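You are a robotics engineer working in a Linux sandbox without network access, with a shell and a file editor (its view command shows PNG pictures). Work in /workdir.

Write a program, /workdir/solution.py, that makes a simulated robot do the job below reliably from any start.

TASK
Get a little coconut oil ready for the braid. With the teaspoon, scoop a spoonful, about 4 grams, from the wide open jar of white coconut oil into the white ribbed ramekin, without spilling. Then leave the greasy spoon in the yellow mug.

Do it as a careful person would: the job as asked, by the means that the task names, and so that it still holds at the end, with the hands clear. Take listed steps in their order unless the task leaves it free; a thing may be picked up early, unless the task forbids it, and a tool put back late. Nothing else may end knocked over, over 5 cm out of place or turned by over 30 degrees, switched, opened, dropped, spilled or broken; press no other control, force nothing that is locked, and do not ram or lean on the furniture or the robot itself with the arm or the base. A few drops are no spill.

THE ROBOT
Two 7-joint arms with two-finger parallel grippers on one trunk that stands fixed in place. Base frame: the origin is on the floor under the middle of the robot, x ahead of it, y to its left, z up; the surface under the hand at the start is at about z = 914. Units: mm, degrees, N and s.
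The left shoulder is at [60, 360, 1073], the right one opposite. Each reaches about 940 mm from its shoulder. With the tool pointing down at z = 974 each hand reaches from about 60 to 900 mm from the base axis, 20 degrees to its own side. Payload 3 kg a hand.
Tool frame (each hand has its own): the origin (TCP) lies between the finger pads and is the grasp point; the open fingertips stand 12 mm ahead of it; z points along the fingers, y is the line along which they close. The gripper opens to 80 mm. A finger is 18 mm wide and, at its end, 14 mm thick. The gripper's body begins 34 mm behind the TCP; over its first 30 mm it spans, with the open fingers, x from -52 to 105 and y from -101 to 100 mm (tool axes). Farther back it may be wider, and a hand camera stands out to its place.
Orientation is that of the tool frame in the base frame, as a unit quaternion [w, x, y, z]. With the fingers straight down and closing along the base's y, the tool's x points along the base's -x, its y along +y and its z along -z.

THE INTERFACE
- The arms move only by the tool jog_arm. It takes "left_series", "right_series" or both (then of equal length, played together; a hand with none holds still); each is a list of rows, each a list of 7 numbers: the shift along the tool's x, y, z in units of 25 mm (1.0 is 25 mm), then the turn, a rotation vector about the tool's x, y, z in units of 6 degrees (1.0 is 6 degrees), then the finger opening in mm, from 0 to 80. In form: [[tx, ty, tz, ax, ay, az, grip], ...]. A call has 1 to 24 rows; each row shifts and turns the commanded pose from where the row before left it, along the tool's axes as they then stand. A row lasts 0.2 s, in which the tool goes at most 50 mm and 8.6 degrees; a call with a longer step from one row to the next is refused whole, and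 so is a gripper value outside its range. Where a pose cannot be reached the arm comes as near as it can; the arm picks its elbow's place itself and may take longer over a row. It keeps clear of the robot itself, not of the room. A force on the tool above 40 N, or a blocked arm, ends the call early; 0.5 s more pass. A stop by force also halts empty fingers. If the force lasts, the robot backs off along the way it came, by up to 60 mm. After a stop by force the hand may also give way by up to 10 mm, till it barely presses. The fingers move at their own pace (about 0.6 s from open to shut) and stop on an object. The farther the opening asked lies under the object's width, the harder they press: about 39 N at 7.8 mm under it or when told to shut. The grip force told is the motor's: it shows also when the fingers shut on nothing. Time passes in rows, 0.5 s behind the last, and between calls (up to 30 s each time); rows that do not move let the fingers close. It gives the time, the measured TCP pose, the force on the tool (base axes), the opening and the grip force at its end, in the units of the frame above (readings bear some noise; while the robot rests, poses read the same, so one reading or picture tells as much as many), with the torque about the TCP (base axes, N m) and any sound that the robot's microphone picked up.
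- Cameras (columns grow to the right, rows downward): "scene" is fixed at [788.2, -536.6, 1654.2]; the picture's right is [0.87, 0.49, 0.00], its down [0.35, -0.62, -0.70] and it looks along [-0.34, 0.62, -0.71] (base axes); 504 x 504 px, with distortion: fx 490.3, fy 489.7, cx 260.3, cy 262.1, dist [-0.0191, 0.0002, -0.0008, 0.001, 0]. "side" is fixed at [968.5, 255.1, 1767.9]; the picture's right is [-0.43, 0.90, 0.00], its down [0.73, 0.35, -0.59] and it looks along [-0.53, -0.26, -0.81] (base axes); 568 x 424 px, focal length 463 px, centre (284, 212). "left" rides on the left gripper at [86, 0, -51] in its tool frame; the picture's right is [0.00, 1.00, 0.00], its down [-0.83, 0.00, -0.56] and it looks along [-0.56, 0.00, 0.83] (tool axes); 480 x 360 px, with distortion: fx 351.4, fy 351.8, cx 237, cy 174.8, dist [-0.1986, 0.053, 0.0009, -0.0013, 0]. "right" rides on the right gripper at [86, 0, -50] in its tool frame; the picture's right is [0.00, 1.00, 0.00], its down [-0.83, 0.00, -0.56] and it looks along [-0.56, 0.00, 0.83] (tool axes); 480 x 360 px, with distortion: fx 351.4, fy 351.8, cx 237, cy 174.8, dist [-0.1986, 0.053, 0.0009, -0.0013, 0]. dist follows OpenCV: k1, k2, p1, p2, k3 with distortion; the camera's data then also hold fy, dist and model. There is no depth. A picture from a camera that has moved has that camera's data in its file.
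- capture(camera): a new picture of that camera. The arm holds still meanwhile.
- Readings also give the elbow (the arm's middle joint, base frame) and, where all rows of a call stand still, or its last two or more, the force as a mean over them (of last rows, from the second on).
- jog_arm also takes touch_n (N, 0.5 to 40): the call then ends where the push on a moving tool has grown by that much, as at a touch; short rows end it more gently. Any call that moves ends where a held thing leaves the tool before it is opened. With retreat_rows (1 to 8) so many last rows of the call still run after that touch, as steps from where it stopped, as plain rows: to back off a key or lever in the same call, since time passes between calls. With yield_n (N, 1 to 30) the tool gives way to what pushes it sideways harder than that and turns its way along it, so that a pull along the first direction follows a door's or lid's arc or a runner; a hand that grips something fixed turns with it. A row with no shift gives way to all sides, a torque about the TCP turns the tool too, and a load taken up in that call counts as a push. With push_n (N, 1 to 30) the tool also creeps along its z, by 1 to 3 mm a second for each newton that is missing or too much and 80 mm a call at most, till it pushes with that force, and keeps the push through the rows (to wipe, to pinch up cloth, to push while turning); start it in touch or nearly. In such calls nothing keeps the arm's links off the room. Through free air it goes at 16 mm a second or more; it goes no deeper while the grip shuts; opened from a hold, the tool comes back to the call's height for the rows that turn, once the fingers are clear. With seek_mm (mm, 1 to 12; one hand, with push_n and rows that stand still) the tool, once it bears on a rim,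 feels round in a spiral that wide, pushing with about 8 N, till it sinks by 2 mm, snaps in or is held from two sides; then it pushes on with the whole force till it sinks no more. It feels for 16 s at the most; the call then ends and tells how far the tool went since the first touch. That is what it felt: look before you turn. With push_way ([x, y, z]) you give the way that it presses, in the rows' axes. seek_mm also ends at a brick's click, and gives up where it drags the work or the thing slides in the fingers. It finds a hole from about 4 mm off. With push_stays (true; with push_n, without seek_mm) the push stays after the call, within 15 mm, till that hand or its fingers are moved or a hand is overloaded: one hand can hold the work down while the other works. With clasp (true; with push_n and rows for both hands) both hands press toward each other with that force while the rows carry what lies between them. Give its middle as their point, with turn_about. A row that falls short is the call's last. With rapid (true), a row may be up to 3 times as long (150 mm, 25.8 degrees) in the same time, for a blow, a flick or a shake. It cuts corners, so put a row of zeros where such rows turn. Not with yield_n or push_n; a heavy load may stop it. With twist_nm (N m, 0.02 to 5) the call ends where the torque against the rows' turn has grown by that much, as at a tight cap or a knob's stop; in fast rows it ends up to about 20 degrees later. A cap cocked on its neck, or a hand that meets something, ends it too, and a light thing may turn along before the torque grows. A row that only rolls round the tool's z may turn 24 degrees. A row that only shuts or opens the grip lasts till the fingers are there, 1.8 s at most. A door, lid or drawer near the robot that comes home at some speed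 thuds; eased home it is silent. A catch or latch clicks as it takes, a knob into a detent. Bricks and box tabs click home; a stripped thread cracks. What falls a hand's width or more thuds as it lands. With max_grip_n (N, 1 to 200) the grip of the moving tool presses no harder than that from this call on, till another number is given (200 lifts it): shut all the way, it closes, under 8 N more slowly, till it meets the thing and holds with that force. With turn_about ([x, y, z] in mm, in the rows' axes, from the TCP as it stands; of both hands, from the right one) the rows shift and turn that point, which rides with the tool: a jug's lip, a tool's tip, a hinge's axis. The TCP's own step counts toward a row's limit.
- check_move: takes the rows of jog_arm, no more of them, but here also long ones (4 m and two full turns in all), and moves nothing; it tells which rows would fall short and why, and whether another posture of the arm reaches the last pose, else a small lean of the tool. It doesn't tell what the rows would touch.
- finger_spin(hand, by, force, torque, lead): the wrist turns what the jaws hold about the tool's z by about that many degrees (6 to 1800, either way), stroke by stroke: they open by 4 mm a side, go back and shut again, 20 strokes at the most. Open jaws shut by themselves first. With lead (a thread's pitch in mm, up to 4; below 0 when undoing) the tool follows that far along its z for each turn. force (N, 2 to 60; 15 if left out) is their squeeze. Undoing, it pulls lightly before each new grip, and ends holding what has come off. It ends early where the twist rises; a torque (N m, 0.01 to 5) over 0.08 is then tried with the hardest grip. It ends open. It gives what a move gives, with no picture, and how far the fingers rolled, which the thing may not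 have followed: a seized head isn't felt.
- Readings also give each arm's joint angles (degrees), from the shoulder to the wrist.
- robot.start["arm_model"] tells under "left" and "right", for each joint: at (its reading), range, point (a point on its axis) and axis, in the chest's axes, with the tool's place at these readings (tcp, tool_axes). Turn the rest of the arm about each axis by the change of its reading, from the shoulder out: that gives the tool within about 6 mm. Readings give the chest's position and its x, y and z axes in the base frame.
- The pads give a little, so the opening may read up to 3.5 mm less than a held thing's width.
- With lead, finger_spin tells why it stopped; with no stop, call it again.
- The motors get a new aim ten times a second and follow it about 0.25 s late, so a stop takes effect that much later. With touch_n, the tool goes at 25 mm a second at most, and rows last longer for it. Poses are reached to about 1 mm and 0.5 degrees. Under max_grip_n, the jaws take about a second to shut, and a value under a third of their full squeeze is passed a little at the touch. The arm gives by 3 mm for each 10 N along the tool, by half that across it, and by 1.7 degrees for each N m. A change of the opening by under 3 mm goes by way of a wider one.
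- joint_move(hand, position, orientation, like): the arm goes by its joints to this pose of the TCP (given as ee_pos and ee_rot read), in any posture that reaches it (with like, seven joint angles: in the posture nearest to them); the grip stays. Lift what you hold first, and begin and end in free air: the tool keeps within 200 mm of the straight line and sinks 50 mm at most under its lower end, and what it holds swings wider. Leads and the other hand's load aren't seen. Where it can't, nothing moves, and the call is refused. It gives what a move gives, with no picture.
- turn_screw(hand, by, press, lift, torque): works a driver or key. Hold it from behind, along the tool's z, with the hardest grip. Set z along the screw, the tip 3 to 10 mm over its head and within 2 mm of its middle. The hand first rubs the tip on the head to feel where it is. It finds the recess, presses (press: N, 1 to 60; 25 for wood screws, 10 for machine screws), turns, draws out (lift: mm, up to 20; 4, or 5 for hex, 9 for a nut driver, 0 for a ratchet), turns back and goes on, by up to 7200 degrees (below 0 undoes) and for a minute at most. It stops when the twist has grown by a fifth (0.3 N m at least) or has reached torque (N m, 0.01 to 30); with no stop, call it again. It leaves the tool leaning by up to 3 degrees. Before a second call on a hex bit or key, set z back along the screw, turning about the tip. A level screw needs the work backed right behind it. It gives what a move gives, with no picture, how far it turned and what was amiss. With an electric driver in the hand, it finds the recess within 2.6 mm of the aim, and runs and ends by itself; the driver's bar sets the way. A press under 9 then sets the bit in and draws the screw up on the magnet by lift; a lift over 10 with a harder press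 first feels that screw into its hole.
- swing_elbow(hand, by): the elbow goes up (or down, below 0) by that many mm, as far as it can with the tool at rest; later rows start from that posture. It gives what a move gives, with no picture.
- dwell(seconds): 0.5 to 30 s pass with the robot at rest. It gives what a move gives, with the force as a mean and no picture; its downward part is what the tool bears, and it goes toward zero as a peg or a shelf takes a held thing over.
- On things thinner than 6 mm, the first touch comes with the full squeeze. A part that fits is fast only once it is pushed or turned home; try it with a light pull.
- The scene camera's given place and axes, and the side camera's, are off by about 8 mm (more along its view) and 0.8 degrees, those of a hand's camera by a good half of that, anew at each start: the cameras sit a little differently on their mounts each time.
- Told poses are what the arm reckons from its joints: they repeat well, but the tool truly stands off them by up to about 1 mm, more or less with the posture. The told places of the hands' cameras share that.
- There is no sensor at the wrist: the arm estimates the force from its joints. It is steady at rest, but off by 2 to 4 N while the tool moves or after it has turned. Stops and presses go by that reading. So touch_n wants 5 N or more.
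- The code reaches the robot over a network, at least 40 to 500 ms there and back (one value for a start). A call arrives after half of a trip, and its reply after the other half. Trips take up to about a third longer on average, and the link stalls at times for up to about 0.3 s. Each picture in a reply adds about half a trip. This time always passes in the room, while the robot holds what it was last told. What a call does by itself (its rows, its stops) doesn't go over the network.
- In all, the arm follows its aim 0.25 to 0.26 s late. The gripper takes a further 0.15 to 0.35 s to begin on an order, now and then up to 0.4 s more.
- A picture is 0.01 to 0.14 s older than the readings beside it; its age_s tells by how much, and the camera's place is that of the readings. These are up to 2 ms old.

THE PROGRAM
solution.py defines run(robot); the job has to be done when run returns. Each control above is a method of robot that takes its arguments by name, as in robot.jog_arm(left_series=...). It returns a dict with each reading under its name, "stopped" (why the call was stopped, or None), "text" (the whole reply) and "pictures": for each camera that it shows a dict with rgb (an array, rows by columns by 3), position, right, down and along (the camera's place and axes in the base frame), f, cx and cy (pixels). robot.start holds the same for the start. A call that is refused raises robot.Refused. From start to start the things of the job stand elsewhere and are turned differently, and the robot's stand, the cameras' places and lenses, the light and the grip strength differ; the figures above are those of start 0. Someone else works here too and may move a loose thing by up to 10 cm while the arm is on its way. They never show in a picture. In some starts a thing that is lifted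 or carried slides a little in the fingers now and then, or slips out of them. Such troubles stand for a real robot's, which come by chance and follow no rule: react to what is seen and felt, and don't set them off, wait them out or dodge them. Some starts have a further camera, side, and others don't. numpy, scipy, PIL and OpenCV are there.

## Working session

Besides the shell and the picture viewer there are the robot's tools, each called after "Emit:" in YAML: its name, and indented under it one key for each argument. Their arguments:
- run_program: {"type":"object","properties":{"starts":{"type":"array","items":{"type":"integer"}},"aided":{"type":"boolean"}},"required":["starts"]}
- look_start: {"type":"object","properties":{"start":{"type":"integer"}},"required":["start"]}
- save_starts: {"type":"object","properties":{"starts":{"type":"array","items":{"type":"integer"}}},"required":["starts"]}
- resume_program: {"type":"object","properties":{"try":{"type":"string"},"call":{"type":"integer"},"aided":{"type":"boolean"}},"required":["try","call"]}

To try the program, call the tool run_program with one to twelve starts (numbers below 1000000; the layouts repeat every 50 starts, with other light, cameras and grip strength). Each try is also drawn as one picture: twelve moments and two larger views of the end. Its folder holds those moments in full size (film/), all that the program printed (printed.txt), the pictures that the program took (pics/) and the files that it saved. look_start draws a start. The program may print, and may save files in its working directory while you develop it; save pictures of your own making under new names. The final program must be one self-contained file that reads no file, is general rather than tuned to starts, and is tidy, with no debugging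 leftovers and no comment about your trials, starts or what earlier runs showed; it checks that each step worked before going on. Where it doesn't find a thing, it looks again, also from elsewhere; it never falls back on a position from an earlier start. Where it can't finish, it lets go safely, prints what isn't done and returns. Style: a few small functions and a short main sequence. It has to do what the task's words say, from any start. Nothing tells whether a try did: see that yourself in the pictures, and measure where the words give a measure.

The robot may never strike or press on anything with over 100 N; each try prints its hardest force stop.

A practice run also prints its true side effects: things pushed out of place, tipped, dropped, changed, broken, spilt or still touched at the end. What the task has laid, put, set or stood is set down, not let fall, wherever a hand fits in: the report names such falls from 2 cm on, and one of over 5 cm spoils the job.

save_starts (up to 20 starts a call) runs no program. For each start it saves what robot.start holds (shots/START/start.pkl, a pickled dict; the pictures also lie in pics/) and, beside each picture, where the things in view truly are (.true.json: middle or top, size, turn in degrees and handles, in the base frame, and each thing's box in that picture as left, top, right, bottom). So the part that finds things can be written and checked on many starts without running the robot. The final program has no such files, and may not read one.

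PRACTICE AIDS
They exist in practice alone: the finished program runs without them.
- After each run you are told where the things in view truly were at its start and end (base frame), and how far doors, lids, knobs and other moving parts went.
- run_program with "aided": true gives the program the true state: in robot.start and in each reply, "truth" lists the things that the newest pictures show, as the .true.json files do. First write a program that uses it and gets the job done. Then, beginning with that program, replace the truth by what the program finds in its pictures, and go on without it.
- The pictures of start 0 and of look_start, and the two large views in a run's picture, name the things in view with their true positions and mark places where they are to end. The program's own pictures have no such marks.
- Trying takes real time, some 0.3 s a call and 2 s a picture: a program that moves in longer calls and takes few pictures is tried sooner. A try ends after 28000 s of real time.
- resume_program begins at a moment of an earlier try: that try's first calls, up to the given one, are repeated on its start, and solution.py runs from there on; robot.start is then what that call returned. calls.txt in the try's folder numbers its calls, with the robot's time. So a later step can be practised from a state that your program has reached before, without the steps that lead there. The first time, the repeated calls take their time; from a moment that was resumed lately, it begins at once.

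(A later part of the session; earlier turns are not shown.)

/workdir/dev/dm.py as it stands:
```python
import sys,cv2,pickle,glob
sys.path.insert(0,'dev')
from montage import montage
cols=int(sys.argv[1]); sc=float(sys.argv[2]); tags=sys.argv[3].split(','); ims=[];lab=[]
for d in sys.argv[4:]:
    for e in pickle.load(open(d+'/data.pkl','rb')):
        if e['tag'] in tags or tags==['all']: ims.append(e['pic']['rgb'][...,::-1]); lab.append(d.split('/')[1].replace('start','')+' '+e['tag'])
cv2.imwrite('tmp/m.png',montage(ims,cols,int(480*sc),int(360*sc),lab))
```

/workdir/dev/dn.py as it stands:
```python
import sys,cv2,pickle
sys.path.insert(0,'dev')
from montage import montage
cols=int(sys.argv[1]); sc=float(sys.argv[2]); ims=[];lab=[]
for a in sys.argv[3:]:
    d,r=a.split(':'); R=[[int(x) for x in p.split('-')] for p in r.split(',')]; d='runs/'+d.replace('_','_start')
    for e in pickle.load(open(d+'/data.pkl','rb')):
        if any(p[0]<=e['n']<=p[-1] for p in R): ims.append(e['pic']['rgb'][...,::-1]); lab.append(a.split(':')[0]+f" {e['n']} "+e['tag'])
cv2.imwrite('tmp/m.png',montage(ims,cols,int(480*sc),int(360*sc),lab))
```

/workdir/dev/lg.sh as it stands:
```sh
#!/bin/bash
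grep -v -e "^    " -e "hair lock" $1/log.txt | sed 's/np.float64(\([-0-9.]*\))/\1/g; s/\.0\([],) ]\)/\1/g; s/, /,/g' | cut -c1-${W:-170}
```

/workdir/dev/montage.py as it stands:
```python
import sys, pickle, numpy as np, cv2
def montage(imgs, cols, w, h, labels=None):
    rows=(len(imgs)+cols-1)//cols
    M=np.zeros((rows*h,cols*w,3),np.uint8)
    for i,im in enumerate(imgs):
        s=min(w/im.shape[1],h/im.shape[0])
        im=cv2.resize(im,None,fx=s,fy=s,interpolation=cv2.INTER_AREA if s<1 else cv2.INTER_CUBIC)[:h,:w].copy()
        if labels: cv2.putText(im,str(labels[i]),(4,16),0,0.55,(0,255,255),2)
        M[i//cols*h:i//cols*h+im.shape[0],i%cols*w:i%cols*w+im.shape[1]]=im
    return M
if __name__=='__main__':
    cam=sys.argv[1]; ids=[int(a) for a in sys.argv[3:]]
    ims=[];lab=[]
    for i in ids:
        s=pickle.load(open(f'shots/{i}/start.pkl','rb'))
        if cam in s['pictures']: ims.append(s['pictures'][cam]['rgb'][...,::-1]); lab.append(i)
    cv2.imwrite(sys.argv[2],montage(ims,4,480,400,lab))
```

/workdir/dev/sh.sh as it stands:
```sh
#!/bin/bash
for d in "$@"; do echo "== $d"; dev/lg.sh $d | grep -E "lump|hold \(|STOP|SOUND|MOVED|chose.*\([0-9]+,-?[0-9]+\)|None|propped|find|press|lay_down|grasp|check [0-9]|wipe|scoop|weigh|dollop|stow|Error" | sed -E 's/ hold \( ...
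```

Emit:
run_program:
  starts: [154,156,157,158,159,160,162,166]
  aided: true

```text
start 154: the program ran to its end; ended at 217 s after 111 calls; force stops 0; side effects: none; picture: runs/038_start154/film.png
truly, at the start (base frame, mm): teaspoon middle [552.0, 371.0, 921.0], turned -35.0 degrees; coconut oil jar middle [387.0, 11.0, 954.0], turned 87.0 degrees; oil dish middle [565.0, -63.0, 937.0], turned -73.0 degrees; mug middle [680.0, 60.0, 961.0], turned -170.0 degrees; potato key middle [474.0, -348.0, 1092.0], slid to -0.0 (shut 0.0, open 2.0); popcorn key middle [495.0, -348.0, 1092.0], slid to -0.0 (shut 0.0, open 2.0); pizza key middle [453.0, -348.0, 1092.0], slid to -0.0 (shut 0.0, open 2.0); plate key middle [474.0, -348.0, 1078.0], slid to -0.0 (shut 0.0, open 2.0); drink key middle [495.0, -348.0, 1078.0], slid to -0.0 (shut 0.0, open 2.0); veg key middle [453.0, -348.0, 1078.0], slid to -0.0 (shut 0.0, open 2.0); soften key middle [474.0, -348.0, 1064.0], slid to -0.0 (shut 0.0, open 2.0); reheat key middle [495.0, -348.0, 1064.0], slid to -0.0 (shut 0.0, open 2.0); melt key middle [452.0, -348.0, 1064.0], slid to -0.0 (shut 0.0, open 2.0); thirty second key middle [474.0, -348.0, 1050.0], slid to -0.0 (shut 0.0, open 2.0); ten second key middle [495.0, -348.0, 1050.0], slid to -0.0 (shut 0.0, open 2.0); one minute key middle [452.0, -348.0, 1050.0], slid to -0.0 (shut 0.0, open 2.0)
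truly, at the end (base frame, mm): teaspoon middle [700.0, 77.0, 980.0], turned -89.0 degrees; coconut oil jar middle [387.0, 11.0, 954.0], turned 87.0 degrees; oil dish middle [565.0, -63.0, 937.0], turned -73.0 degrees; mug middle [680.0, 60.0, 961.0], turned -170.0 degrees; pizza key middle [453.0, -348.0, 1092.0], slid to -0.0 (shut 0.0, open 2.0); potato key middle [474.0, -348.0, 1092.0], slid to -0.0 (shut 0.0, open 2.0); veg key middle [453.0, -348.0, 1078.0], slid to -0.0 (shut 0.0, open 2.0); plate key middle [474.0, -348.0, 1078.0], slid to -0.0 (shut 0.0, open 2.0); popcorn key middle [495.0, -348.0, 1092.0], slid to -0.0 (shut 0.0, open 2.0); melt key middle [452.0, -348.0, 1064.0], slid to -0.0 (shut 0.0, open 2.0); drink key middle [495.0, -348.0, 1078.0], slid to -0.0 (shut 0.0, open 2.0); soften key middle [474.0, -348.0, 1064.0], slid to -0.0 (shut 0.0, open 2.0); one minute key middle [452.0, -348.0, 1050.0], slid to -0.0 (shut 0.0, open 2.0); thirty second key middle [474.0, -348.0, 1050.0], slid to -0.0 (shut 0.0, open 2.0); reheat key middle [495.0, -348.0, 1064.0], slid to -0.0 (shut 0.0, open 2.0); three key middle [452.0, -348.0, 1030.0], slid to -0.0 (shut 0.0, open 2.0)
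truly, parts that move: potato key slides from 0 (shut) to 2 (open) mm: -0 at the start, -0 to -0 on the way, -0 at the end; popcorn key slides from 0 (shut) to 2 (open) mm: -0 at the start, -0 to -0 on the way, -0 at the end; pizza key slides from 0 (shut) to 2 (open) mm: -0 at the start, -0 to -0 on the way, -0 at the end; plate key slides from 0 (shut) to 2 (open) mm: -0 at the start, -0 to -0 on the way, -0 at the end; drink key slides from 0 (shut) to 2 (open) mm: -0 at the start, -0 to -0 on the way, -0 at the end; veg key slides from 0 (shut) to 2 (open) mm: -0 at the start, -0 to -0 on the way, -0 at the end; soften key slides from 0 (shut) to 2 (open) mm: -0 at the start, -0 to -0 on the way, -0 at the end; reheat key slides from 0 (shut) to 2 (open) mm: -0 at the start, -0 to -0 on the way, -0 at the end
A spoonful of oil is in the ramekin.
The spoon is in the mug.

start 156: the program ran to its end; ended at 196 s after 110 calls; force stops 0; side effects: none; picture: runs/038_start156/film.png
truly, at the start (base frame, mm): teaspoon middle [576.0, 258.0, 921.0], turned -116.0 degrees; coconut oil jar middle [607.0, -233.0, 954.0], turned 48.0 degrees; oil dish middle [738.0, -149.0, 937.0], turned 68.0 degrees; mug middle [561.0, -362.0, 961.0], turned 168.0 degrees; pizza key middle [503.0, -448.0, 1092.0], slid to -0.0 (shut 0.0, open 2.0); potato key middle [524.0, -448.0, 1092.0], slid to -0.0 (shut 0.0, open 2.0); veg key middle [503.0, -448.0, 1078.0], slid to -0.0 (shut 0.0, open 2.0); popcorn key middle [545.0, -448.0, 1092.0], slid to -0.0 (shut 0.0, open 2.0); plate key middle [524.0, -448.0, 1078.0], slid to -0.0 (shut 0.0, open 2.0); melt key middle [503.0, -448.0, 1064.0], slid to -0.0 (shut 0.0, open 2.0); drink key middle [545.0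, -448.0, 1078.0], slid to -0.0 (shut 0.0, open 2.0); soften key middle [524.0, -448.0, 1064.0], slid to -0.0 (shut 0.0, open 2.0); one minute key middle [503.0, -448.0, 1050.0], slid to -0.0 (shut 0.0, open 2.0); reheat key middle [545.0, -448.0, 1064.0], slid to -0.0 (shut 0.0, open 2.0); thirty second key middle [524.0, -448.0, 1050.0], slid to -0.0 (shut 0.0, open 2.0); ten second key middle [545.0, -448.0, 1050.0], slid to -0.0 (shut 0.0, open 2.0)
truly, at the end (base frame, mm): teaspoon middle [583.0, -379.0, 981.0], turned 111.0 degrees; coconut oil jar middle [607.0, -233.0, 954.0], turned 48.0 degrees; oil dish middle [738.0, -149.0, 937.0], turned 68.0 degrees; mug middle [561.0, -362.0, 961.0], turned 168.0 degrees; pizza key middle [503.0, -448.0, 1092.0], slid to -0.0 (shut 0.0, open 2.0); veg key middle [503.0, -448.0, 1078.0], slid to -0.0 (shut 0.0, open 2.0); potato key middle [524.0, -448.0, 1092.0], slid to -0.0 (shut 0.0, open 2.0); melt key middle [503.0, -448.0, 1064.0], slid to -0.0 (shut 0.0, open 2.0); plate key middle [524.0, -448.0, 1078.0], slid to -0.0 (shut 0.0, open 2.0); popcorn key middle [545.0, -448.0, 1092.0], slid to -0.0 (shut 0.0, open 2.0); one minute key middle [503.0, -448.0, 1050.0], slid to -0.0 (shut 0.0, open 2.0); soften key middle [524.0, -448.0, 1064.0], slid to -0.0 (shut 0.0, open 2.0); drink key middle [545.0, -448.0, 1078.0], slid to -0.0 (shut 0.0, open 2.0); thirty second key middle [524.0, -448.0, 1050.0], slid to -0.0 (shut 0.0, open 2.0); reheat key middle [545.0, -448.0, 1064.0], slid to -0.0 (shut 0.0, open 2.0); ten second key middle [545.0, -448.0, 1050.0], slid to -0.0 (shut 0.0, open 2.0)
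truly, parts that move: pizza key slides from 0 (shut) to 2 (open) mm: -0 at the start, -0 to -0 on the way, -0 at the end; potato key slides from 0 (shut) to 2 (open) mm: -0 at the start, -0 to -0 on the way, -0 at the end; veg key slides from 0 (shut) to 2 (open) mm: -0 at the start, -0 to -0 on the way, -0 at the end; popcorn key slides from 0 (shut) to 2 (open) mm: -0 at the start, -0 to -0 on the way, -0 at the end; plate key slides from 0 (shut) to 2 (open) mm: -0 at the start, -0 to -0 on the way, -0 at the end; melt key slides from 0 (shut) to 2 (open) mm: -0 at the start, -0 to -0 on the way, -0 at the end; drink key slides from 0 (shut) to 2 (open) mm: -0 at the start, -0 to -0 on the way, -0 at the end; soften key slides from 0 (shut) to 2 (open) mm: -0 at the start, -0 to -0 on the way, -0 at the end
A spoonful of oil is in the ramekin.
The spoon is in the mug.

start 157: the program ran to its end; ended at 231 s after 107 calls; force stops 0; side effects: none; picture: runs/038_start157/film.png
truly, at the start (base frame, mm): teaspoon middle [536.0, 225.0, 921.0], turned 34.0 degrees; coconut oil jar middle [647.0, -116.0, 954.0], turned 96.0 degrees; oil dish middle [685.0, 39.0, 937.0], turned -123.0 degrees; mug middle [630.0, -255.0, 961.0], turned 101.0 degrees; pizza key middle [503.0, -348.0, 1092.0], slid to -0.0 (shut 0.0, open 2.0); potato key middle [524.0, -348.0, 1092.0], slid to -0.0 (shut 0.0, open 2.0); popcorn key middle [545.0, -348.0, 1092.0], slid to -0.0 (shut 0.0, open 2.0); veg key middle [503.0, -348.0, 1078.0], slid to -0.0 (shut 0.0, open 2.0); plate key middle [524.0, -348.0, 1078.0], slid to -0.0 (shut 0.0, open 2.0); drink key middle [545.0, -348.0, 1078.0], slid to -0.0 (shut 0.0, open 2.0); melt key middle [503.0, -348.0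, 1064.0], slid to -0.0 (shut 0.0, open 2.0); soften key middle [524.0, -348.0, 1064.0], slid to -0.0 (shut 0.0, open 2.0); reheat key middle [545.0, -348.0, 1064.0], slid to -0.0 (shut 0.0, open 2.0); one minute key middle [503.0, -348.0, 1050.0], slid to -0.0 (shut 0.0, open 2.0); thirty second key middle [524.0, -348.0, 1050.0], slid to -0.0 (shut 0.0, open 2.0); ten second key middle [545.0, -348.0, 1050.0], slid to -0.0 (shut 0.0, open 2.0)
truly, at the end (base frame, mm): teaspoon middle [638.0, -287.0, 981.0], turned 108.0 degrees; coconut oil jar middle [647.0, -116.0, 954.0], turned 96.0 degrees; oil dish middle [685.0, 39.0, 937.0], turned -123.0 degrees; mug middle [630.0, -255.0, 961.0], turned 101.0 degrees; pizza key middle [503.0, -348.0, 1092.0], slid to -0.0 (shut 0.0, open 2.0); veg key middle [503.0, -348.0, 1078.0], slid to -0.0 (shut 0.0, open 2.0); potato key middle [524.0, -348.0, 1092.0], slid to -0.0 (shut 0.0, open 2.0); melt key middle [503.0, -348.0, 1064.0], slid to -0.0 (shut 0.0, open 2.0); plate key middle [524.0, -348.0, 1078.0], slid to -0.0 (shut 0.0, open 2.0); popcorn key middle [545.0, -348.0, 1092.0], slid to -0.0 (shut 0.0, open 2.0); one minute key middle [503.0, -348.0, 1050.0], slid to -0.0 (shut 0.0, open 2.0); soften key middle [524.0, -348.0, 1064.0], slid to -0.0 (shut 0.0, open 2.0); drink key middle [545.0, -348.0, 1078.0], slid to -0.0 (shut 0.0, open 2.0); thirty second key middle [524.0, -348.0, 1050.0], slid to -0.0 (shut 0.0, open 2.0); reheat key middle [545.0, -348.0, 1064.0], slid to -0.0 (shut 0.0, open 2.0); ten second key middle [545.0, -348.0, 1050.0], slid to -0.0 (shut 0.0, open 2.0)
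truly, parts that move: pizza key slides from 0 (shut) to 2 (open) mm: -0 at the start, -0 to -0 on the way, -0 at the end; potato key slides from 0 (shut) to 2 (open) mm: -0 at the start, -0 to -0 on the way, -0 at the end; popcorn key slides from 0 (shut) to 2 (open) mm: -0 at the start, -0 to -0 on the way, -0 at the end; veg key slides from 0 (shut) to 2 (open) mm: -0 at the start, -0 to -0 on the way, -0 at the end; plate key slides from 0 (shut) to 2 (open) mm: -0 at the start, -0 to -0 on the way, -0 at the end; drink key slides from 0 (shut) to 2 (open) mm: -0 at the start, -0 to -0 on the way, -0 at the end; melt key slides from 0 (shut) to 2 (open) mm: -0 at the start, -0 to -0 on the way, -0 at the end; soften key slides from 0 (shut) to 2 (open) mm: -0 at the start, -0 to -0 on the way, -0 at the end
A spoonful of oil is in the ramekin.
The spoon is in the mug.

start 158: the program ran to its end; ended at 194 s after 108 calls; force stops 0; side effects: none; picture: runs/038_start158/film.png
truly, at the start (base frame, mm): teaspoon middle [565.0, 269.0, 921.0], turned -121.0 degrees; coconut oil jar middle [502.0, -60.0, 954.0], turned -118.0 degrees; oil dish middle [702.0, -106.0, 937.0], turned 112.0 degrees; mug middle [705.0, -251.0, 961.0], turned 0.0 degrees; pizza key middle [553.0, -448.0, 1092.0], slid to -0.0 (shut 0.0, open 2.0); potato key middle [574.0, -448.0, 1092.0], slid to -0.0 (shut 0.0, open 2.0); veg key middle [553.0, -448.0, 1078.0], slid to -0.0 (shut 0.0, open 2.0); popcorn key middle [595.0, -448.0, 1092.0], slid to -0.0 (shut 0.0, open 2.0); plate key middle [574.0, -448.0, 1078.0], slid to -0.0 (shut 0.0, open 2.0); melt key middle [552.0, -448.0, 1064.0], slid to -0.0 (shut 0.0, open 2.0); drink key middle [595.0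, -448.0, 1078.0], slid to -0.0 (shut 0.0, open 2.0); soften key middle [574.0, -448.0, 1064.0], slid to -0.0 (shut 0.0, open 2.0); one minute key middle [552.0, -448.0, 1050.0], slid to -0.0 (shut 0.0, open 2.0); reheat key middle [595.0, -448.0, 1064.0], slid to -0.0 (shut 0.0, open 2.0); thirty second key middle [574.0, -448.0, 1050.0], slid to -0.0 (shut 0.0, open 2.0); ten second key middle [595.0, -448.0, 1050.0], slid to -0.0 (shut 0.0, open 2.0)
truly, at the end (base frame, mm): teaspoon middle [696.0, -260.0, 980.0], turned 140.0 degrees; coconut oil jar middle [502.0, -60.0, 954.0], turned -118.0 degrees; oil dish middle [702.0, -106.0, 937.0], turned 112.0 degrees; mug middle [705.0, -251.0, 961.0], turned 0.0 degrees; pizza key middle [553.0, -448.0, 1092.0], slid to -0.0 (shut 0.0, open 2.0); veg key middle [553.0, -448.0, 1078.0], slid to -0.0 (shut 0.0, open 2.0); potato key middle [574.0, -448.0, 1092.0], slid to -0.0 (shut 0.0, open 2.0); melt key middle [552.0, -448.0, 1064.0], slid to -0.0 (shut 0.0, open 2.0); plate key middle [574.0, -448.0, 1078.0], slid to -0.0 (shut 0.0, open 2.0); one minute key middle [552.0, -448.0, 1050.0], slid to -0.0 (shut 0.0, open 2.0); popcorn key middle [595.0, -448.0, 1092.0], slid to -0.0 (shut 0.0, open 2.0); soften key middle [574.0, -448.0, 1064.0], slid to -0.0 (shut 0.0, open 2.0); drink key middle [595.0, -448.0, 1078.0], slid to -0.0 (shut 0.0, open 2.0); thirty second key middle [574.0, -448.0, 1050.0], slid to -0.0 (shut 0.0, open 2.0); reheat key middle [595.0, -448.0, 1064.0], slid to -0.0 (shut 0.0, open 2.0); ten second key middle [595.0, -448.0, 1050.0], slid to -0.0 (shut 0.0, open 2.0)
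truly, parts that move: pizza key slides from 0 (shut) to 2 (open) mm: -0 at the start, -0 to -0 on the way, -0 at the end; potato key slides from 0 (shut) to 2 (open) mm: -0 at the start, -0 to -0 on the way, -0 at the end; veg key slides from 0 (shut) to 2 (open) mm: -0 at the start, -0 to -0 on the way, -0 at the end; popcorn key slides from 0 (shut) to 2 (open) mm: -0 at the start, -0 to -0 on the way, -0 at the end; plate key slides from 0 (shut) to 2 (open) mm: -0 at the start, -0 to -0 on the way, -0 at the end; melt key slides from 0 (shut) to 2 (open) mm: -0 at the start, -0 to -0 on the way, -0 at the end; drink key slides from 0 (shut) to 2 (open) mm: -0 at the start, -0 to -0 on the way, -0 at the end; soften key slides from 0 (shut) to 2 (open) mm: -0 at the start, -0 to -0 on the way, -0 at the end
A spoonful of oil is in the ramekin.
The spoon is in the mug.

start 159: the program ran to its end; ended at 267 s after 131 calls; force stops 0; side effects: none; picture: runs/038_start159/film.png
truly, at the start (base frame, mm): teaspoon middle [581.0, 320.0, 921.0], turned 25.0 degrees; coconut oil jar middle [443.0, -182.0, 954.0], turned -37.0 degrees; oil dish middle [539.0, -17.0, 937.0], turned 68.0 degrees; mug middle [772.0, -142.0, 961.0], turned -95.0 degrees; popcorn key middle [545.0, -398.0, 1092.0], slid to -0.0 (shut 0.0, open 2.0); potato key middle [524.0, -398.0, 1092.0], slid to -0.0 (shut 0.0, open 2.0); drink key middle [545.0, -398.0, 1078.0], slid to -0.0 (shut 0.0, open 2.0); pizza key middle [503.0, -398.0, 1092.0], slid to -0.0 (shut 0.0, open 2.0); plate key middle [524.0, -398.0, 1078.0], slid to -0.0 (shut 0.0, open 2.0); veg key middle [503.0, -398.0, 1078.0], slid to -0.0 (shut 0.0, open 2.0); reheat key middle [545.0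, -398.0, 1064.0], slid to -0.0 (shut 0.0, open 2.0); soften key middle [524.0, -398.0, 1064.0], slid to -0.0 (shut 0.0, open 2.0); melt key middle [503.0, -398.0, 1064.0], slid to -0.0 (shut 0.0, open 2.0); ten second key middle [545.0, -398.0, 1050.0], slid to -0.0 (shut 0.0, open 2.0); thirty second key middle [524.0, -398.0, 1050.0], slid to -0.0 (shut 0.0, open 2.0); one minute key middle [503.0, -398.0, 1050.0], slid to -0.0 (shut 0.0, open 2.0)
truly, at the end (base frame, mm): teaspoon middle [780.0, -112.0, 981.0], turned -110.0 degrees; coconut oil jar middle [443.0, -182.0, 954.0], turned -37.0 degrees; oil dish middle [539.0, -17.0, 937.0], turned 68.0 degrees; mug middle [772.0, -142.0, 961.0], turned -95.0 degrees; pizza key middle [503.0, -398.0, 1092.0], slid to -0.0 (shut 0.0, open 2.0); veg key middle [503.0, -398.0, 1078.0], slid to -0.0 (shut 0.0, open 2.0); potato key middle [524.0, -398.0, 1092.0], slid to -0.0 (shut 0.0, open 2.0); melt key middle [503.0, -398.0, 1064.0], slid to -0.0 (shut 0.0, open 2.0); plate key middle [524.0, -398.0, 1078.0], slid to -0.0 (shut 0.0, open 2.0); popcorn key middle [545.0, -398.0, 1092.0], slid to -0.0 (shut 0.0, open 2.0); one minute key middle [503.0, -398.0, 1050.0], slid to -0.0 (shut 0.0, open 2.0); soften key middle [524.0, -398.0, 1064.0], slid to -0.0 (shut 0.0, open 2.0); drink key middle [545.0, -398.0, 1078.0], slid to -0.0 (shut 0.0, open 2.0); thirty second key middle [524.0, -398.0, 1050.0], slid to -0.0 (shut 0.0, open 2.0); reheat key middle [545.0, -398.0, 1064.0], slid to -0.0 (shut 0.0, open 2.0); ten second key middle [545.0, -398.0, 1050.0], slid to -0.0 (shut 0.0, open 2.0)
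truly, parts that move: popcorn key slides from 0 (shut) to 2 (open) mm: -0 at the start, -0 to -0 on the way, -0 at the end; potato key slides from 0 (shut) to 2 (open) mm: -0 at the start, -0 to -0 on the way, -0 at the end; drink key slides from 0 (shut) to 2 (open) mm: -0 at the start, -0 to -0 on the way, -0 at the end; pizza key slides from 0 (shut) to 2 (open) mm: -0 at the start, -0 to -0 on the way, -0 at the end; plate key slides from 0 (shut) to 2 (open) mm: -0 at the start, -0 to -0 on the way, -0 at the end; veg key slides from 0 (shut) to 2 (open) mm: -0 at the start, -0 to -0 on the way, -0 at the end; reheat key slides from 0 (shut) to 2 (open) mm: -0 at the start, -0 to -0 on the way, -0 at the end; soften key slides from 0 (shut) to 2 (open) mm: -0 at the start, -0 to -0 on the way, -0 at the end
A spoonful of oil is in the ramekin.
The spoon is in the mug.

start 160: the program ran to its end; ended at 161 s after 92 calls; force stops 0; side effects: none; picture: runs/038_start160/film.png
truly, at the start (base frame, mm): teaspoon middle [503.0, 282.0, 921.0], turned 169.0 degrees; coconut oil jar middle [581.0, -67.0, 954.0], turned -12.0 degrees; oil dish middle [745.0, -94.0, 937.0], turned 87.0 degrees; mug middle [561.0, -190.0, 961.0], turned 165.0 degrees; popcorn key middle [545.0, -398.0, 1092.0], slid to -0.0 (shut 0.0, open 2.0); potato key middle [524.0, -398.0, 1092.0], slid to -0.0 (shut 0.0, open 2.0); drink key middle [545.0, -398.0, 1078.0], slid to -0.0 (shut 0.0, open 2.0); plate key middle [524.0, -398.0, 1078.0], slid to -0.0 (shut 0.0, open 2.0); veg key middle [503.0, -398.0, 1078.0], slid to -0.0 (shut 0.0, open 2.0); reheat key middle [545.0, -398.0, 1064.0], slid to -0.0 (shut 0.0, open 2.0); soften key middle [524.0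, -398.0, 1064.0], slid to -0.0 (shut 0.0, open 2.0); melt key middle [502.0, -398.0, 1064.0], slid to -0.0 (shut 0.0, open 2.0); ten second key middle [545.0, -398.0, 1050.0], slid to -0.0 (shut 0.0, open 2.0); thirty second key middle [524.0, -398.0, 1050.0], slid to -0.0 (shut 0.0, open 2.0); one minute key middle [502.0, -398.0, 1050.0], slid to -0.0 (shut 0.0, open 2.0); one key middle [545.0, -398.0, 1030.0], slid to -0.0 (shut 0.0, open 2.0)
truly, at the end (base frame, mm): teaspoon middle [565.0, -191.0, 980.0], turned -11.0 degrees; coconut oil jar middle [581.0, -67.0, 954.0], turned -12.0 degrees; oil dish middle [745.0, -94.0, 937.0], turned 87.0 degrees; mug middle [561.0, -190.0, 961.0], turned 165.0 degrees; stop key middle [544.0, -398.0, 985.0], slid to -0.0 (shut 0.0, open 2.0); door release button middle [523.0, -396.0, 956.0], slid to -0.0 (shut 0.0, open 5.0); microwave middle [709.0, -569.0, 1049.0], turned 180.0 degrees
truly, parts that move: popcorn key slides from 0 (shut) to 2 (open) mm: -0 at the start, -0 to -0 on the way, -0 at the end; potato key slides from 0 (shut) to 2 (open) mm: -0 at the start, -0 to -0 on the way, -0 at the end; drink key slides from 0 (shut) to 2 (open) mm: -0 at the start, -0 to -0 on the way, -0 at the end; plate key slides from 0 (shut) to 2 (open) mm: -0 at the start, -0 to -0 on the way, -0 at the end; veg key slides from 0 (shut) to 2 (open) mm: -0 at the start, -0 to -0 on the way, -0 at the end; reheat key slides from 0 (shut) to 2 (open) mm: -0 at the start, -0 to -0 on the way, -0 at the end; soften key slides from 0 (shut) to 2 (open) mm: -0 at the start, -0 to -0 on the way, -0 at the end; melt key slides from 0 (shut) to 2 (open) mm: -0 at the start, -0 to -0 on the way, -0 at the end
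A spoonful of oil is in the ramekin.
The spoon is in the mug.

start 162: the program ran to its end; ended at 183 s after 96 calls; force stops 0; side effects: none; picture: runs/038_start162/film.png
truly, at the start (base frame, mm): teaspoon middle [654.0, 305.0, 921.0], turned 103.0 degrees; coconut oil jar middle [744.0, 7.0, 954.0], turned -4.0 degrees; oil dish middle [573.0, -152.0, 937.0], turned -82.0 degrees; mug middle [768.0, -123.0, 961.0], turned 8.0 degrees; popcorn key middle [545.0, -398.0, 1092.0], slid to -0.0 (shut 0.0, open 2.0); potato key middle [524.0, -398.0, 1092.0], slid to -0.0 (shut 0.0, open 2.0); pizza key middle [503.0, -398.0, 1092.0], slid to -0.0 (shut 0.0, open 2.0); drink key middle [545.0, -398.0, 1078.0], slid to -0.0 (shut 0.0, open 2.0); plate key middle [524.0, -398.0, 1078.0], slid to -0.0 (shut 0.0, open 2.0); veg key middle [503.0, -398.0, 1078.0], slid to -0.0 (shut 0.0, open 2.0); reheat key middle [545.0, -398.0, 1064.0], slid to -0.0 (shut 0.0, open 2.0); soften key middle [524.0, -398.0, 1064.0], slid to -0.0 (shut 0.0, open 2.0); melt key middle [502.0, -398.0, 1064.0], slid to -0.0 (shut 0.0, open 2.0); ten second key middle [545.0, -398.0, 1050.0], slid to -0.0 (shut 0.0, open 2.0); thirty second key middle [524.0, -398.0, 1050.0], slid to -0.0 (shut 0.0, open 2.0); one minute key middle [502.0, -398.0, 1050.0], slid to -0.0 (shut 0.0, open 2.0)
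truly, at the end (base frame, mm): teaspoon middle [755.0, -114.0, 980.0], turned -109.0 degrees; coconut oil jar middle [744.0, 7.0, 954.0], turned -4.0 degrees; oil dish middle [573.0, -152.0, 937.0], turned -82.0 degrees; mug middle [768.0, -123.0, 961.0], turned 8.0 degrees; pizza key middle [503.0, -398.0, 1092.0], slid to -0.0 (shut 0.0, open 2.0); veg key middle [503.0, -398.0, 1078.0], slid to -0.0 (shut 0.0, open 2.0); potato key middle [524.0, -398.0, 1092.0], slid to -0.0 (shut 0.0, open 2.0); melt key middle [502.0, -398.0, 1064.0], slid to -0.0 (shut 0.0, open 2.0); plate key middle [524.0, -398.0, 1078.0], slid to -0.0 (shut 0.0, open 2.0); popcorn key middle [545.0, -398.0, 1092.0], slid to -0.0 (shut 0.0, open 2.0); one minute key middle [502.0, -398.0, 1050.0], slid to -0.0 (shut 0.0, open 2.0); soften key middle [524.0, -398.0, 1064.0], slid to -0.0 (shut 0.0, open 2.0); drink key middle [545.0, -398.0, 1078.0], slid to -0.0 (shut 0.0, open 2.0); thirty second key middle [524.0, -398.0, 1050.0], slid to -0.0 (shut 0.0, open 2.0); reheat key middle [545.0, -398.0, 1064.0], slid to -0.0 (shut 0.0, open 2.0); ten second key middle [545.0, -398.0, 1050.0], slid to -0.0 (shut 0.0, open 2.0)
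truly, parts that move: popcorn key slides from 0 (shut) to 2 (open) mm: -0 at the start, -0 to -0 on the way, -0 at the end; potato key slides from 0 (shut) to 2 (open) mm: -0 at the start, -0 to -0 on the way, -0 at the end; pizza key slides from 0 (shut) to 2 (open) mm: -0 at the start, -0 to -0 on the way, -0 at the end; drink key slides from 0 (shut) to 2 (open) mm: -0 at the start, -0 to -0 on the way, -0 at the end; plate key slides from 0 (shut) to 2 (open) mm: -0 at the start, -0 to -0 on the way, -0 at the end; veg key slides from 0 (shut) to 2 (open) mm: -0 at the start, -0 to -0 on the way, -0 at the end; reheat key slides from 0 (shut) to 2 (open) mm: -0 at the start, -0 to -0 on the way, -0 at the end; soften key slides from 0 (shut) to 2 (open) mm: -0 at the start, -0 to -0 on the way, -0 at the end
A spoonful of oil is in the ramekin.
The spoon is in the mug.

start 166: the program ran to its end; ended at 314 s after 220 calls; force stops 0; side effects: none; picture: runs/038_start166/film.png
truly, at the start (base frame, mm): teaspoon middle [622.0, 435.0, 921.0], turned -68.0 degrees; coconut oil jar middle [570.0, -207.0, 954.0], turned 179.0 degrees; oil dish middle [649.0, -24.0, 937.0], turned -37.0 degrees; mug middle [746.0, -264.0, 961.0], turned -76.0 degrees; popcorn key middle [545.0, -398.0, 1092.0], slid to -0.0 (shut 0.0, open 2.0); potato key middle [524.0, -398.0, 1092.0], slid to -0.0 (shut 0.0, open 2.0); drink key middle [545.0, -398.0, 1078.0], slid to -0.0 (shut 0.0, open 2.0); plate key middle [524.0, -398.0, 1078.0], slid to -0.0 (shut 0.0, open 2.0); veg key middle [503.0, -398.0, 1078.0], slid to -0.0 (shut 0.0, open 2.0); reheat key middle [545.0, -398.0, 1064.0], slid to -0.0 (shut 0.0, open 2.0); soften key middle [524.0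, -398.0, 1064.0], slid to -0.0 (shut 0.0, open 2.0); melt key middle [503.0, -398.0, 1064.0], slid to -0.0 (shut 0.0, open 2.0); ten second key middle [545.0, -398.0, 1050.0], slid to -0.0 (shut 0.0, open 2.0); thirty second key middle [524.0, -398.0, 1050.0], slid to -0.0 (shut 0.0, open 2.0); one minute key middle [503.0, -398.0, 1050.0], slid to -0.0 (shut 0.0, open 2.0); one key middle [545.0, -398.0, 1030.0], slid to -0.0 (shut 0.0, open 2.0)
truly, at the end (base frame, mm): teaspoon middle [535.0, 1.0, 922.0], turned -63.0 degrees; coconut oil jar middle [570.0, -207.0, 954.0], turned 179.0 degrees; oil dish middle [649.0, -24.0, 937.0], turned -37.0 degrees; mug middle [746.0, -264.0, 961.0], turned -76.0 degrees; pizza key middle [503.0, -398.0, 1092.0], slid to -0.0 (shut 0.0, open 2.0); door release button middle [524.0, -396.0, 956.0], slid to -0.0 (shut 0.0, open 5.0); harbour picture middle [413.0, -787.0, 1355.0], turned 180.0 degrees; microwave middle [709.0, -569.0, 1049.0], turned -180.0 degrees
truly, parts that move: popcorn key slides from 0 (shut) to 2 (open) mm: -0 at the start, -0 to -0 on the way, -0 at the end; potato key slides from 0 (shut) to 2 (open) mm: -0 at the start, -0 to -0 on the way, -0 at the end; drink key slides from 0 (shut) to 2 (open) mm: -0 at the start, -0 to -0 on the way, -0 at the end; plate key slides from 0 (shut) to 2 (open) mm: -0 at the start, -0 to -0 on the way, -0 at the end; veg key slides from 0 (shut) to 2 (open) mm: -0 at the start, -0 to -0 on the way, -0 at the end; reheat key slides from 0 (shut) to 2 (open) mm: -0 at the start, -0 to -0 on the way, -0 at the end; soften key slides from 0 (shut) to 2 (open) mm: -0 at the start, -0 to -0 on the way, -0 at the end; melt key slides from 0 (shut) to 2 (open)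 mm: -0 at the start, -0 to -0 on the way, -0 at the end
Not done: a spoonful of oil in the ramekin and the spoon in the mug (the spoon keeps getting away).
```

```bash
cd /workdir && dev/sh.sh runs/038*; python dev/dm.py 6 0.6 stow_spoon runs/038*
```

```text
== runs/038_start154
S0.85 S0.66 |grasp left@41 |lay_down right@49 |grasp right@55 |scoop@64 h-12/32 (330,0)e0 h-12/33 L11.38(0.72) |wipe@74 h-10/37 L12.42(0.46) (330,0)e0 h-7/34 L0(0.25) |stow_spoon@85 h-3/36 (270,0)e49 P0.56 
== runs/038_start156
S0.88 |grasp left@21 |find_spoon@28 S0.9 S0.86 |grasp left@34 |press_level (-12,7.86,35,0)@39 STOP 42 stopped in row 3 (left hand): the force on the tool  |lay_down right@47 |grasp right@53 |scoop@61 h-13/34 (300,0)e0 h-14/35 L10.67(0.67) |wipe@71 h-13/32 L9.78(0.44) (300,0)e0 h-13/27 L0(0.21) |stow_spoon@85 h-13/27 (110,0)e164 P0.51 
== runs/038_start157
S0.69 |grasp right@20 |find_spoon@27 S0.89 S0.92 |grasp right@35 |scoop@51 h-12/33 (330,0)e0 h-12/36 L12.92(0.6) h-12/33 (330,0)e0 h-13/36 L12.46(0.56) |wipe@72 h-12/33 L11.66(0.49) (300,0)e23 h-12/28 L0(0.23) |stow_spoon@83 h-12/28 (110,0)e200 P0.51 
== runs/038_start158
S0.81 |grasp left@21 |find_spoon@28 S0.89 S0.89 |grasp left@34 |press_level (-12,7.86,35,0)@39 STOP 42 stopped in row 3 (left hand): the force on the tool  |lay_down right@47 |grasp right@53 |scoop@63 h-14/34 (150,0)e4 h-13/34 L10.63(0.72) |wipe@73 h-14/32 L9.45(0.67) (320,0)e36 h-13/27 L0(0.24) |stow_spoon@86 h-13/26 (140,0)e107 P0.63 
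== runs/038_start159
S0.85 |grasp right@20 |find_spoon@32 S0.91 S0.89 |grasp right@41 |press_level (-12,7.86,35,0)@52 |scoop@60 STOP 62 stopped in row 7 (right hand): the held thing left t |find_spoon@64 S0.93 S0.93 |grasp right@73 |press_level (-12,7.86,35,0)@79 |scoop@87 h-13/34 (330,0)e0 h-11/37 L10.83(0.64) |wipe@98 h-10/33 L10.18(0.48) (330,0)e0 h-10/28 L0(0.21) |stow_spoon@109 h-7/33 (250,0)e85 P0.58 
== runs/038_start160
S0.75 |grasp right@20 |lay_down right@28 |grasp right@33 |scoop@44 h-13/35 (150,0)e0 h-13/36 L12.22(0.67) |wipe@55 h-13/34 L11.66(0.51) (290,0)e28 h-13/30 L0(0.21) |stow_spoon@70 h-13/27 (350,0)e76 P0.61 
== runs/038_start162
S0.73 |grasp left@21 |lay_down right@29 |grasp right@35 |scoop@46 h-13/35 (320,0)e90 h-13/36 L11.3(0.65) |wipe@58 h-12/33 L10.81(0.62) (320,0)e0 h-12/28 L0(0.22) |stow_spoon@70 h-12/27 (250,0)e88 P0.66 
== runs/038_start166
S0.87 |grasp left@21 |lay_down right@29 |grasp right@35 |find_spoon@42 S0.89 S0.86 |grasp right@50 |press_level (-12,7.86,35,0)@55 |scoop@63 |find_spoon@67 S0.66 S0.59 S0.72 S0.66 |grasp right@79 |find_spoon@86 S0.66 S0.58 S0.72 S0.63 |grasp right@98 |find_spoon@105 S0.63 S0.6 S0.72 S0.64 |grasp right@117 |find_spoon@124 S0.66 S0.59 S0.71 S0.66 |grasp right@136 |find_spoon@143 S0.66 S0.57 S0.72 S0.64 |grasp right@155 |find_spoon@162 S0.66 S0.56 S0.73 S0.62 |grasp right@174 |find_spoon@181 S0.66 S0.53 S0.72 S0.64 |grasp right@193 |find_spoon@200 S0.66 S0.59 S0.72 S0.64 |grasp right@212 
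```

View /workdir/tmp/m.png

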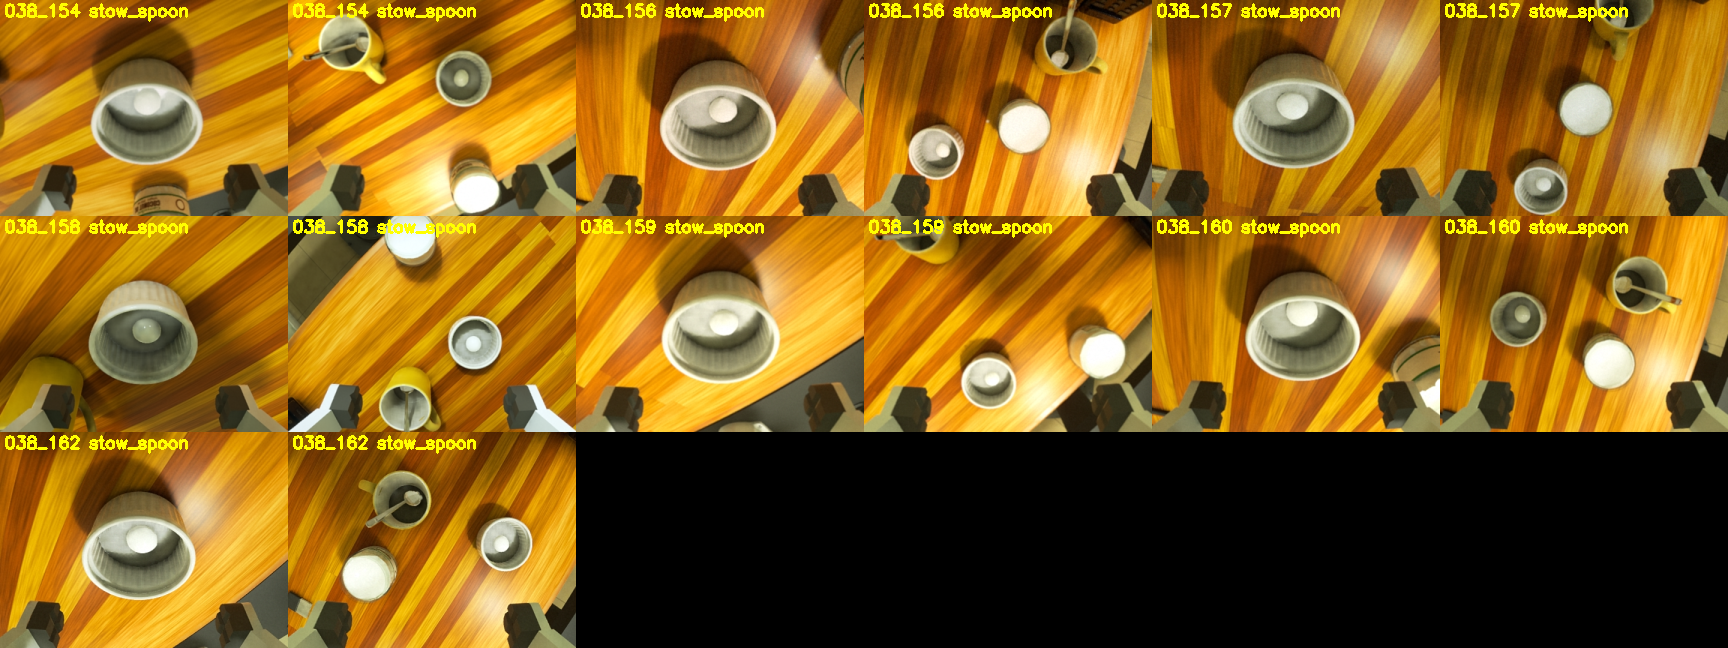

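```bash
cd /workdir && grep -n "grasp right" runs/038_start166/log.txt | head -4; sed -n '/grasp right.*call 35/,/find_spoon call 86/p' runs/038_start166/log.txt | sed 's/np.float64(\([-0-9.]*\))/\1/g; s/\.0\([],) ]\)/\1/g; s/, /,/g; s/ e -[0-9]* q.*//' | cut -c1-170; python dev/dn.py 4 0.9 038_166:52-90
```

```text
34:> grasp right [24] call 35
50:> grasp right [48] call 50
80:> grasp right [48] call 79
98:> grasp right [48] call 98
> grasp right [24] call 35
 chose right (-12,7.86,35,0) effort 0.0
    37 r 75.6 19 [532,134,1029] [-60,-35] w 60 F [-3,-4,3]
 refit 0.93 [541.4,117.4,914,299.6,0,0] true [540,118,921] yaw -61 tilt 0
    39 r 77.3 4 [534,131,951] [-60,-35] w 24 F [-2,-5,4]
 refit -0.46 [553,132.5,914,288,0,0] true [574,152,921] yaw -44 tilt 18
    41 r 78.6 1 [534,131,951] [-60,-35] w 15 F [-2,-4,3]
    42 r 80.4 6 [526,143,1021] [-60,-35] w 15 F [-2,-5,3]
> find_spoon call 42
    43 r 85.1 20 [328,-399,1301] [180,0] w 80 F [-1,-1,1]
    45 l 88.1 11 [518,142,1187] [180,-24] w 80 F [0,-1,4] e 323 q [11,6,11,92,8,104,23]
 spoon (0.89,[568.8,152.5,914,315.7,0,0],None) mid [568.8,152.5,921] true [574,152,921] yaw -44 tilt 18
    48 l 91 5 [589,153,1050] [180,-24] w 80 F [2,-2,4] e 314 q [10,19,10,94,5,90,19]
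 spoon (0.86,[571.5,152.1,914,315.7,0,0],None) mid [571.5,152.1,921] true [574,152,921] yaw -44 tilt 18
> serve_oil call 49
    50 l 97.1 13 [330,401,1300] [180,0] w 80 F [2,-2,4] e 370 q [1,-48,-5,126,-4,102,-3]
> grasp right [48] call 50
 chose right (-12,7.86,35,0) effort 0.0
    52 r 102.2 21 [558,163,1027] [-44,-35] w 60 F [-3,-4,5]
 refit 0.92 [574.3,151.6,914,314.9,0,0] true [574,152,921] yaw -44 tilt 18
    54 r 103.8 4 [564,163,950] [-45,-36] w 24 F [-3,-5,4]
 refit 0.8 [574.3,151,914,316.2,0,0] true [574,152,921] yaw -44 tilt 18
> press_level (-12,7.86,35,0) call 55
    56 r 105.3 1 [564,163,950] [-45,-35] w 0 F [-3,-5,3]
    57 r 107.1 6 [530,194,940] [-44,-35] w 0 F [-2,-6,3]
    58 r 108.3 3 [530,194,932] [-44,-35] w 0 F [-1,-1,4]
    59 r 109.6 3 [562,162,948] [-43,-35] w 24 F [0,0,1]
 refit 0.94 [576.3,153.6,914,316.1,0,0] true [576,154,921] yaw -44 tilt 0
    61 r 111.4 5 [564,165,930] [-44,-35] w 24 F [1,0,0]
    62 r 112.7 1 [564,166,930] [-44,-35] w 6.1 F [0,2,1]
    63 r 113.5 1 [565,166,950] [-44,-35] w 6.1 F [0,0,-2]
> scoop call 63
> locate jar call 63
    65 r 117 13 [554,6,1014] [-45,-32] w 0 F [1,0,0]
    66 r 118.2 1 [554,6,1014] [-45,-32] w 15 F [1,2,-1]
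    67 r 120.2 6 [544,16,1085] [-45,-32] w 15 F [0,1,1]
> find_spoon call 67
    69 r 125 20 [540,17,1187] [165,-24] w 80 F [3,5,-6]
 spoon (0.66,[532.8,2.3,914,295.3,0,0],None) mid [532.8,2.3,921] true [535,1,922] yaw -63 tilt 176
    72 r 128 5 [551,-3,1050] [165,-24] w 80 F [3,5,-4]
 spoon (0.59,[531.3,3,914,293.5,0,0],None) mid [531.3,3,921] true [535,1,922] yaw -63 tilt 176
    75 r 132.7 14 [546,11,1187] [-85,-24] w 80 F [2,0,-2]
 spoon (0.72,[534.1,2.8,914,297.5,0,0],None) mid [534.1,2.8,921] true [535,1,922] yaw -63 tilt 176
    78 r 135.7 5 [533,22,1050] [-85,-24] w 80 F [1,1,0]
 spoon (0.66,[532.1,6.1,914,296.7,0,0],None) mid [532.1,6.1,921] true [535,1,922] yaw -63 tilt 176
> serve_oil call 79
> grasp right [48] call 79
 chose right (-12,7.86,35,0) effort 0.0
    81 r 140.2 4 [525,21,1030] [-63,-35] w 60 F [2,0,0]
 refit 0.68 [533.2,6.1,914,297.5,0,0] true [535,1,922] yaw -63 tilt 176
    83 r 141.9 4 [525,21,950] [-62,-35] w 24 F [1,0,2]
 refit 0.47 [530.7,10.5,914,297.7,0,0] true [535,1,922] yaw -63 tilt 176
    85 r 143.2 1 [526,21,950] [-62,-35] w 15 F [1,-1,2]
    86 r 145 6 [518,34,1020] [-63,-35] w 15 F [1,1,-1]
> find_spoon call 86
```

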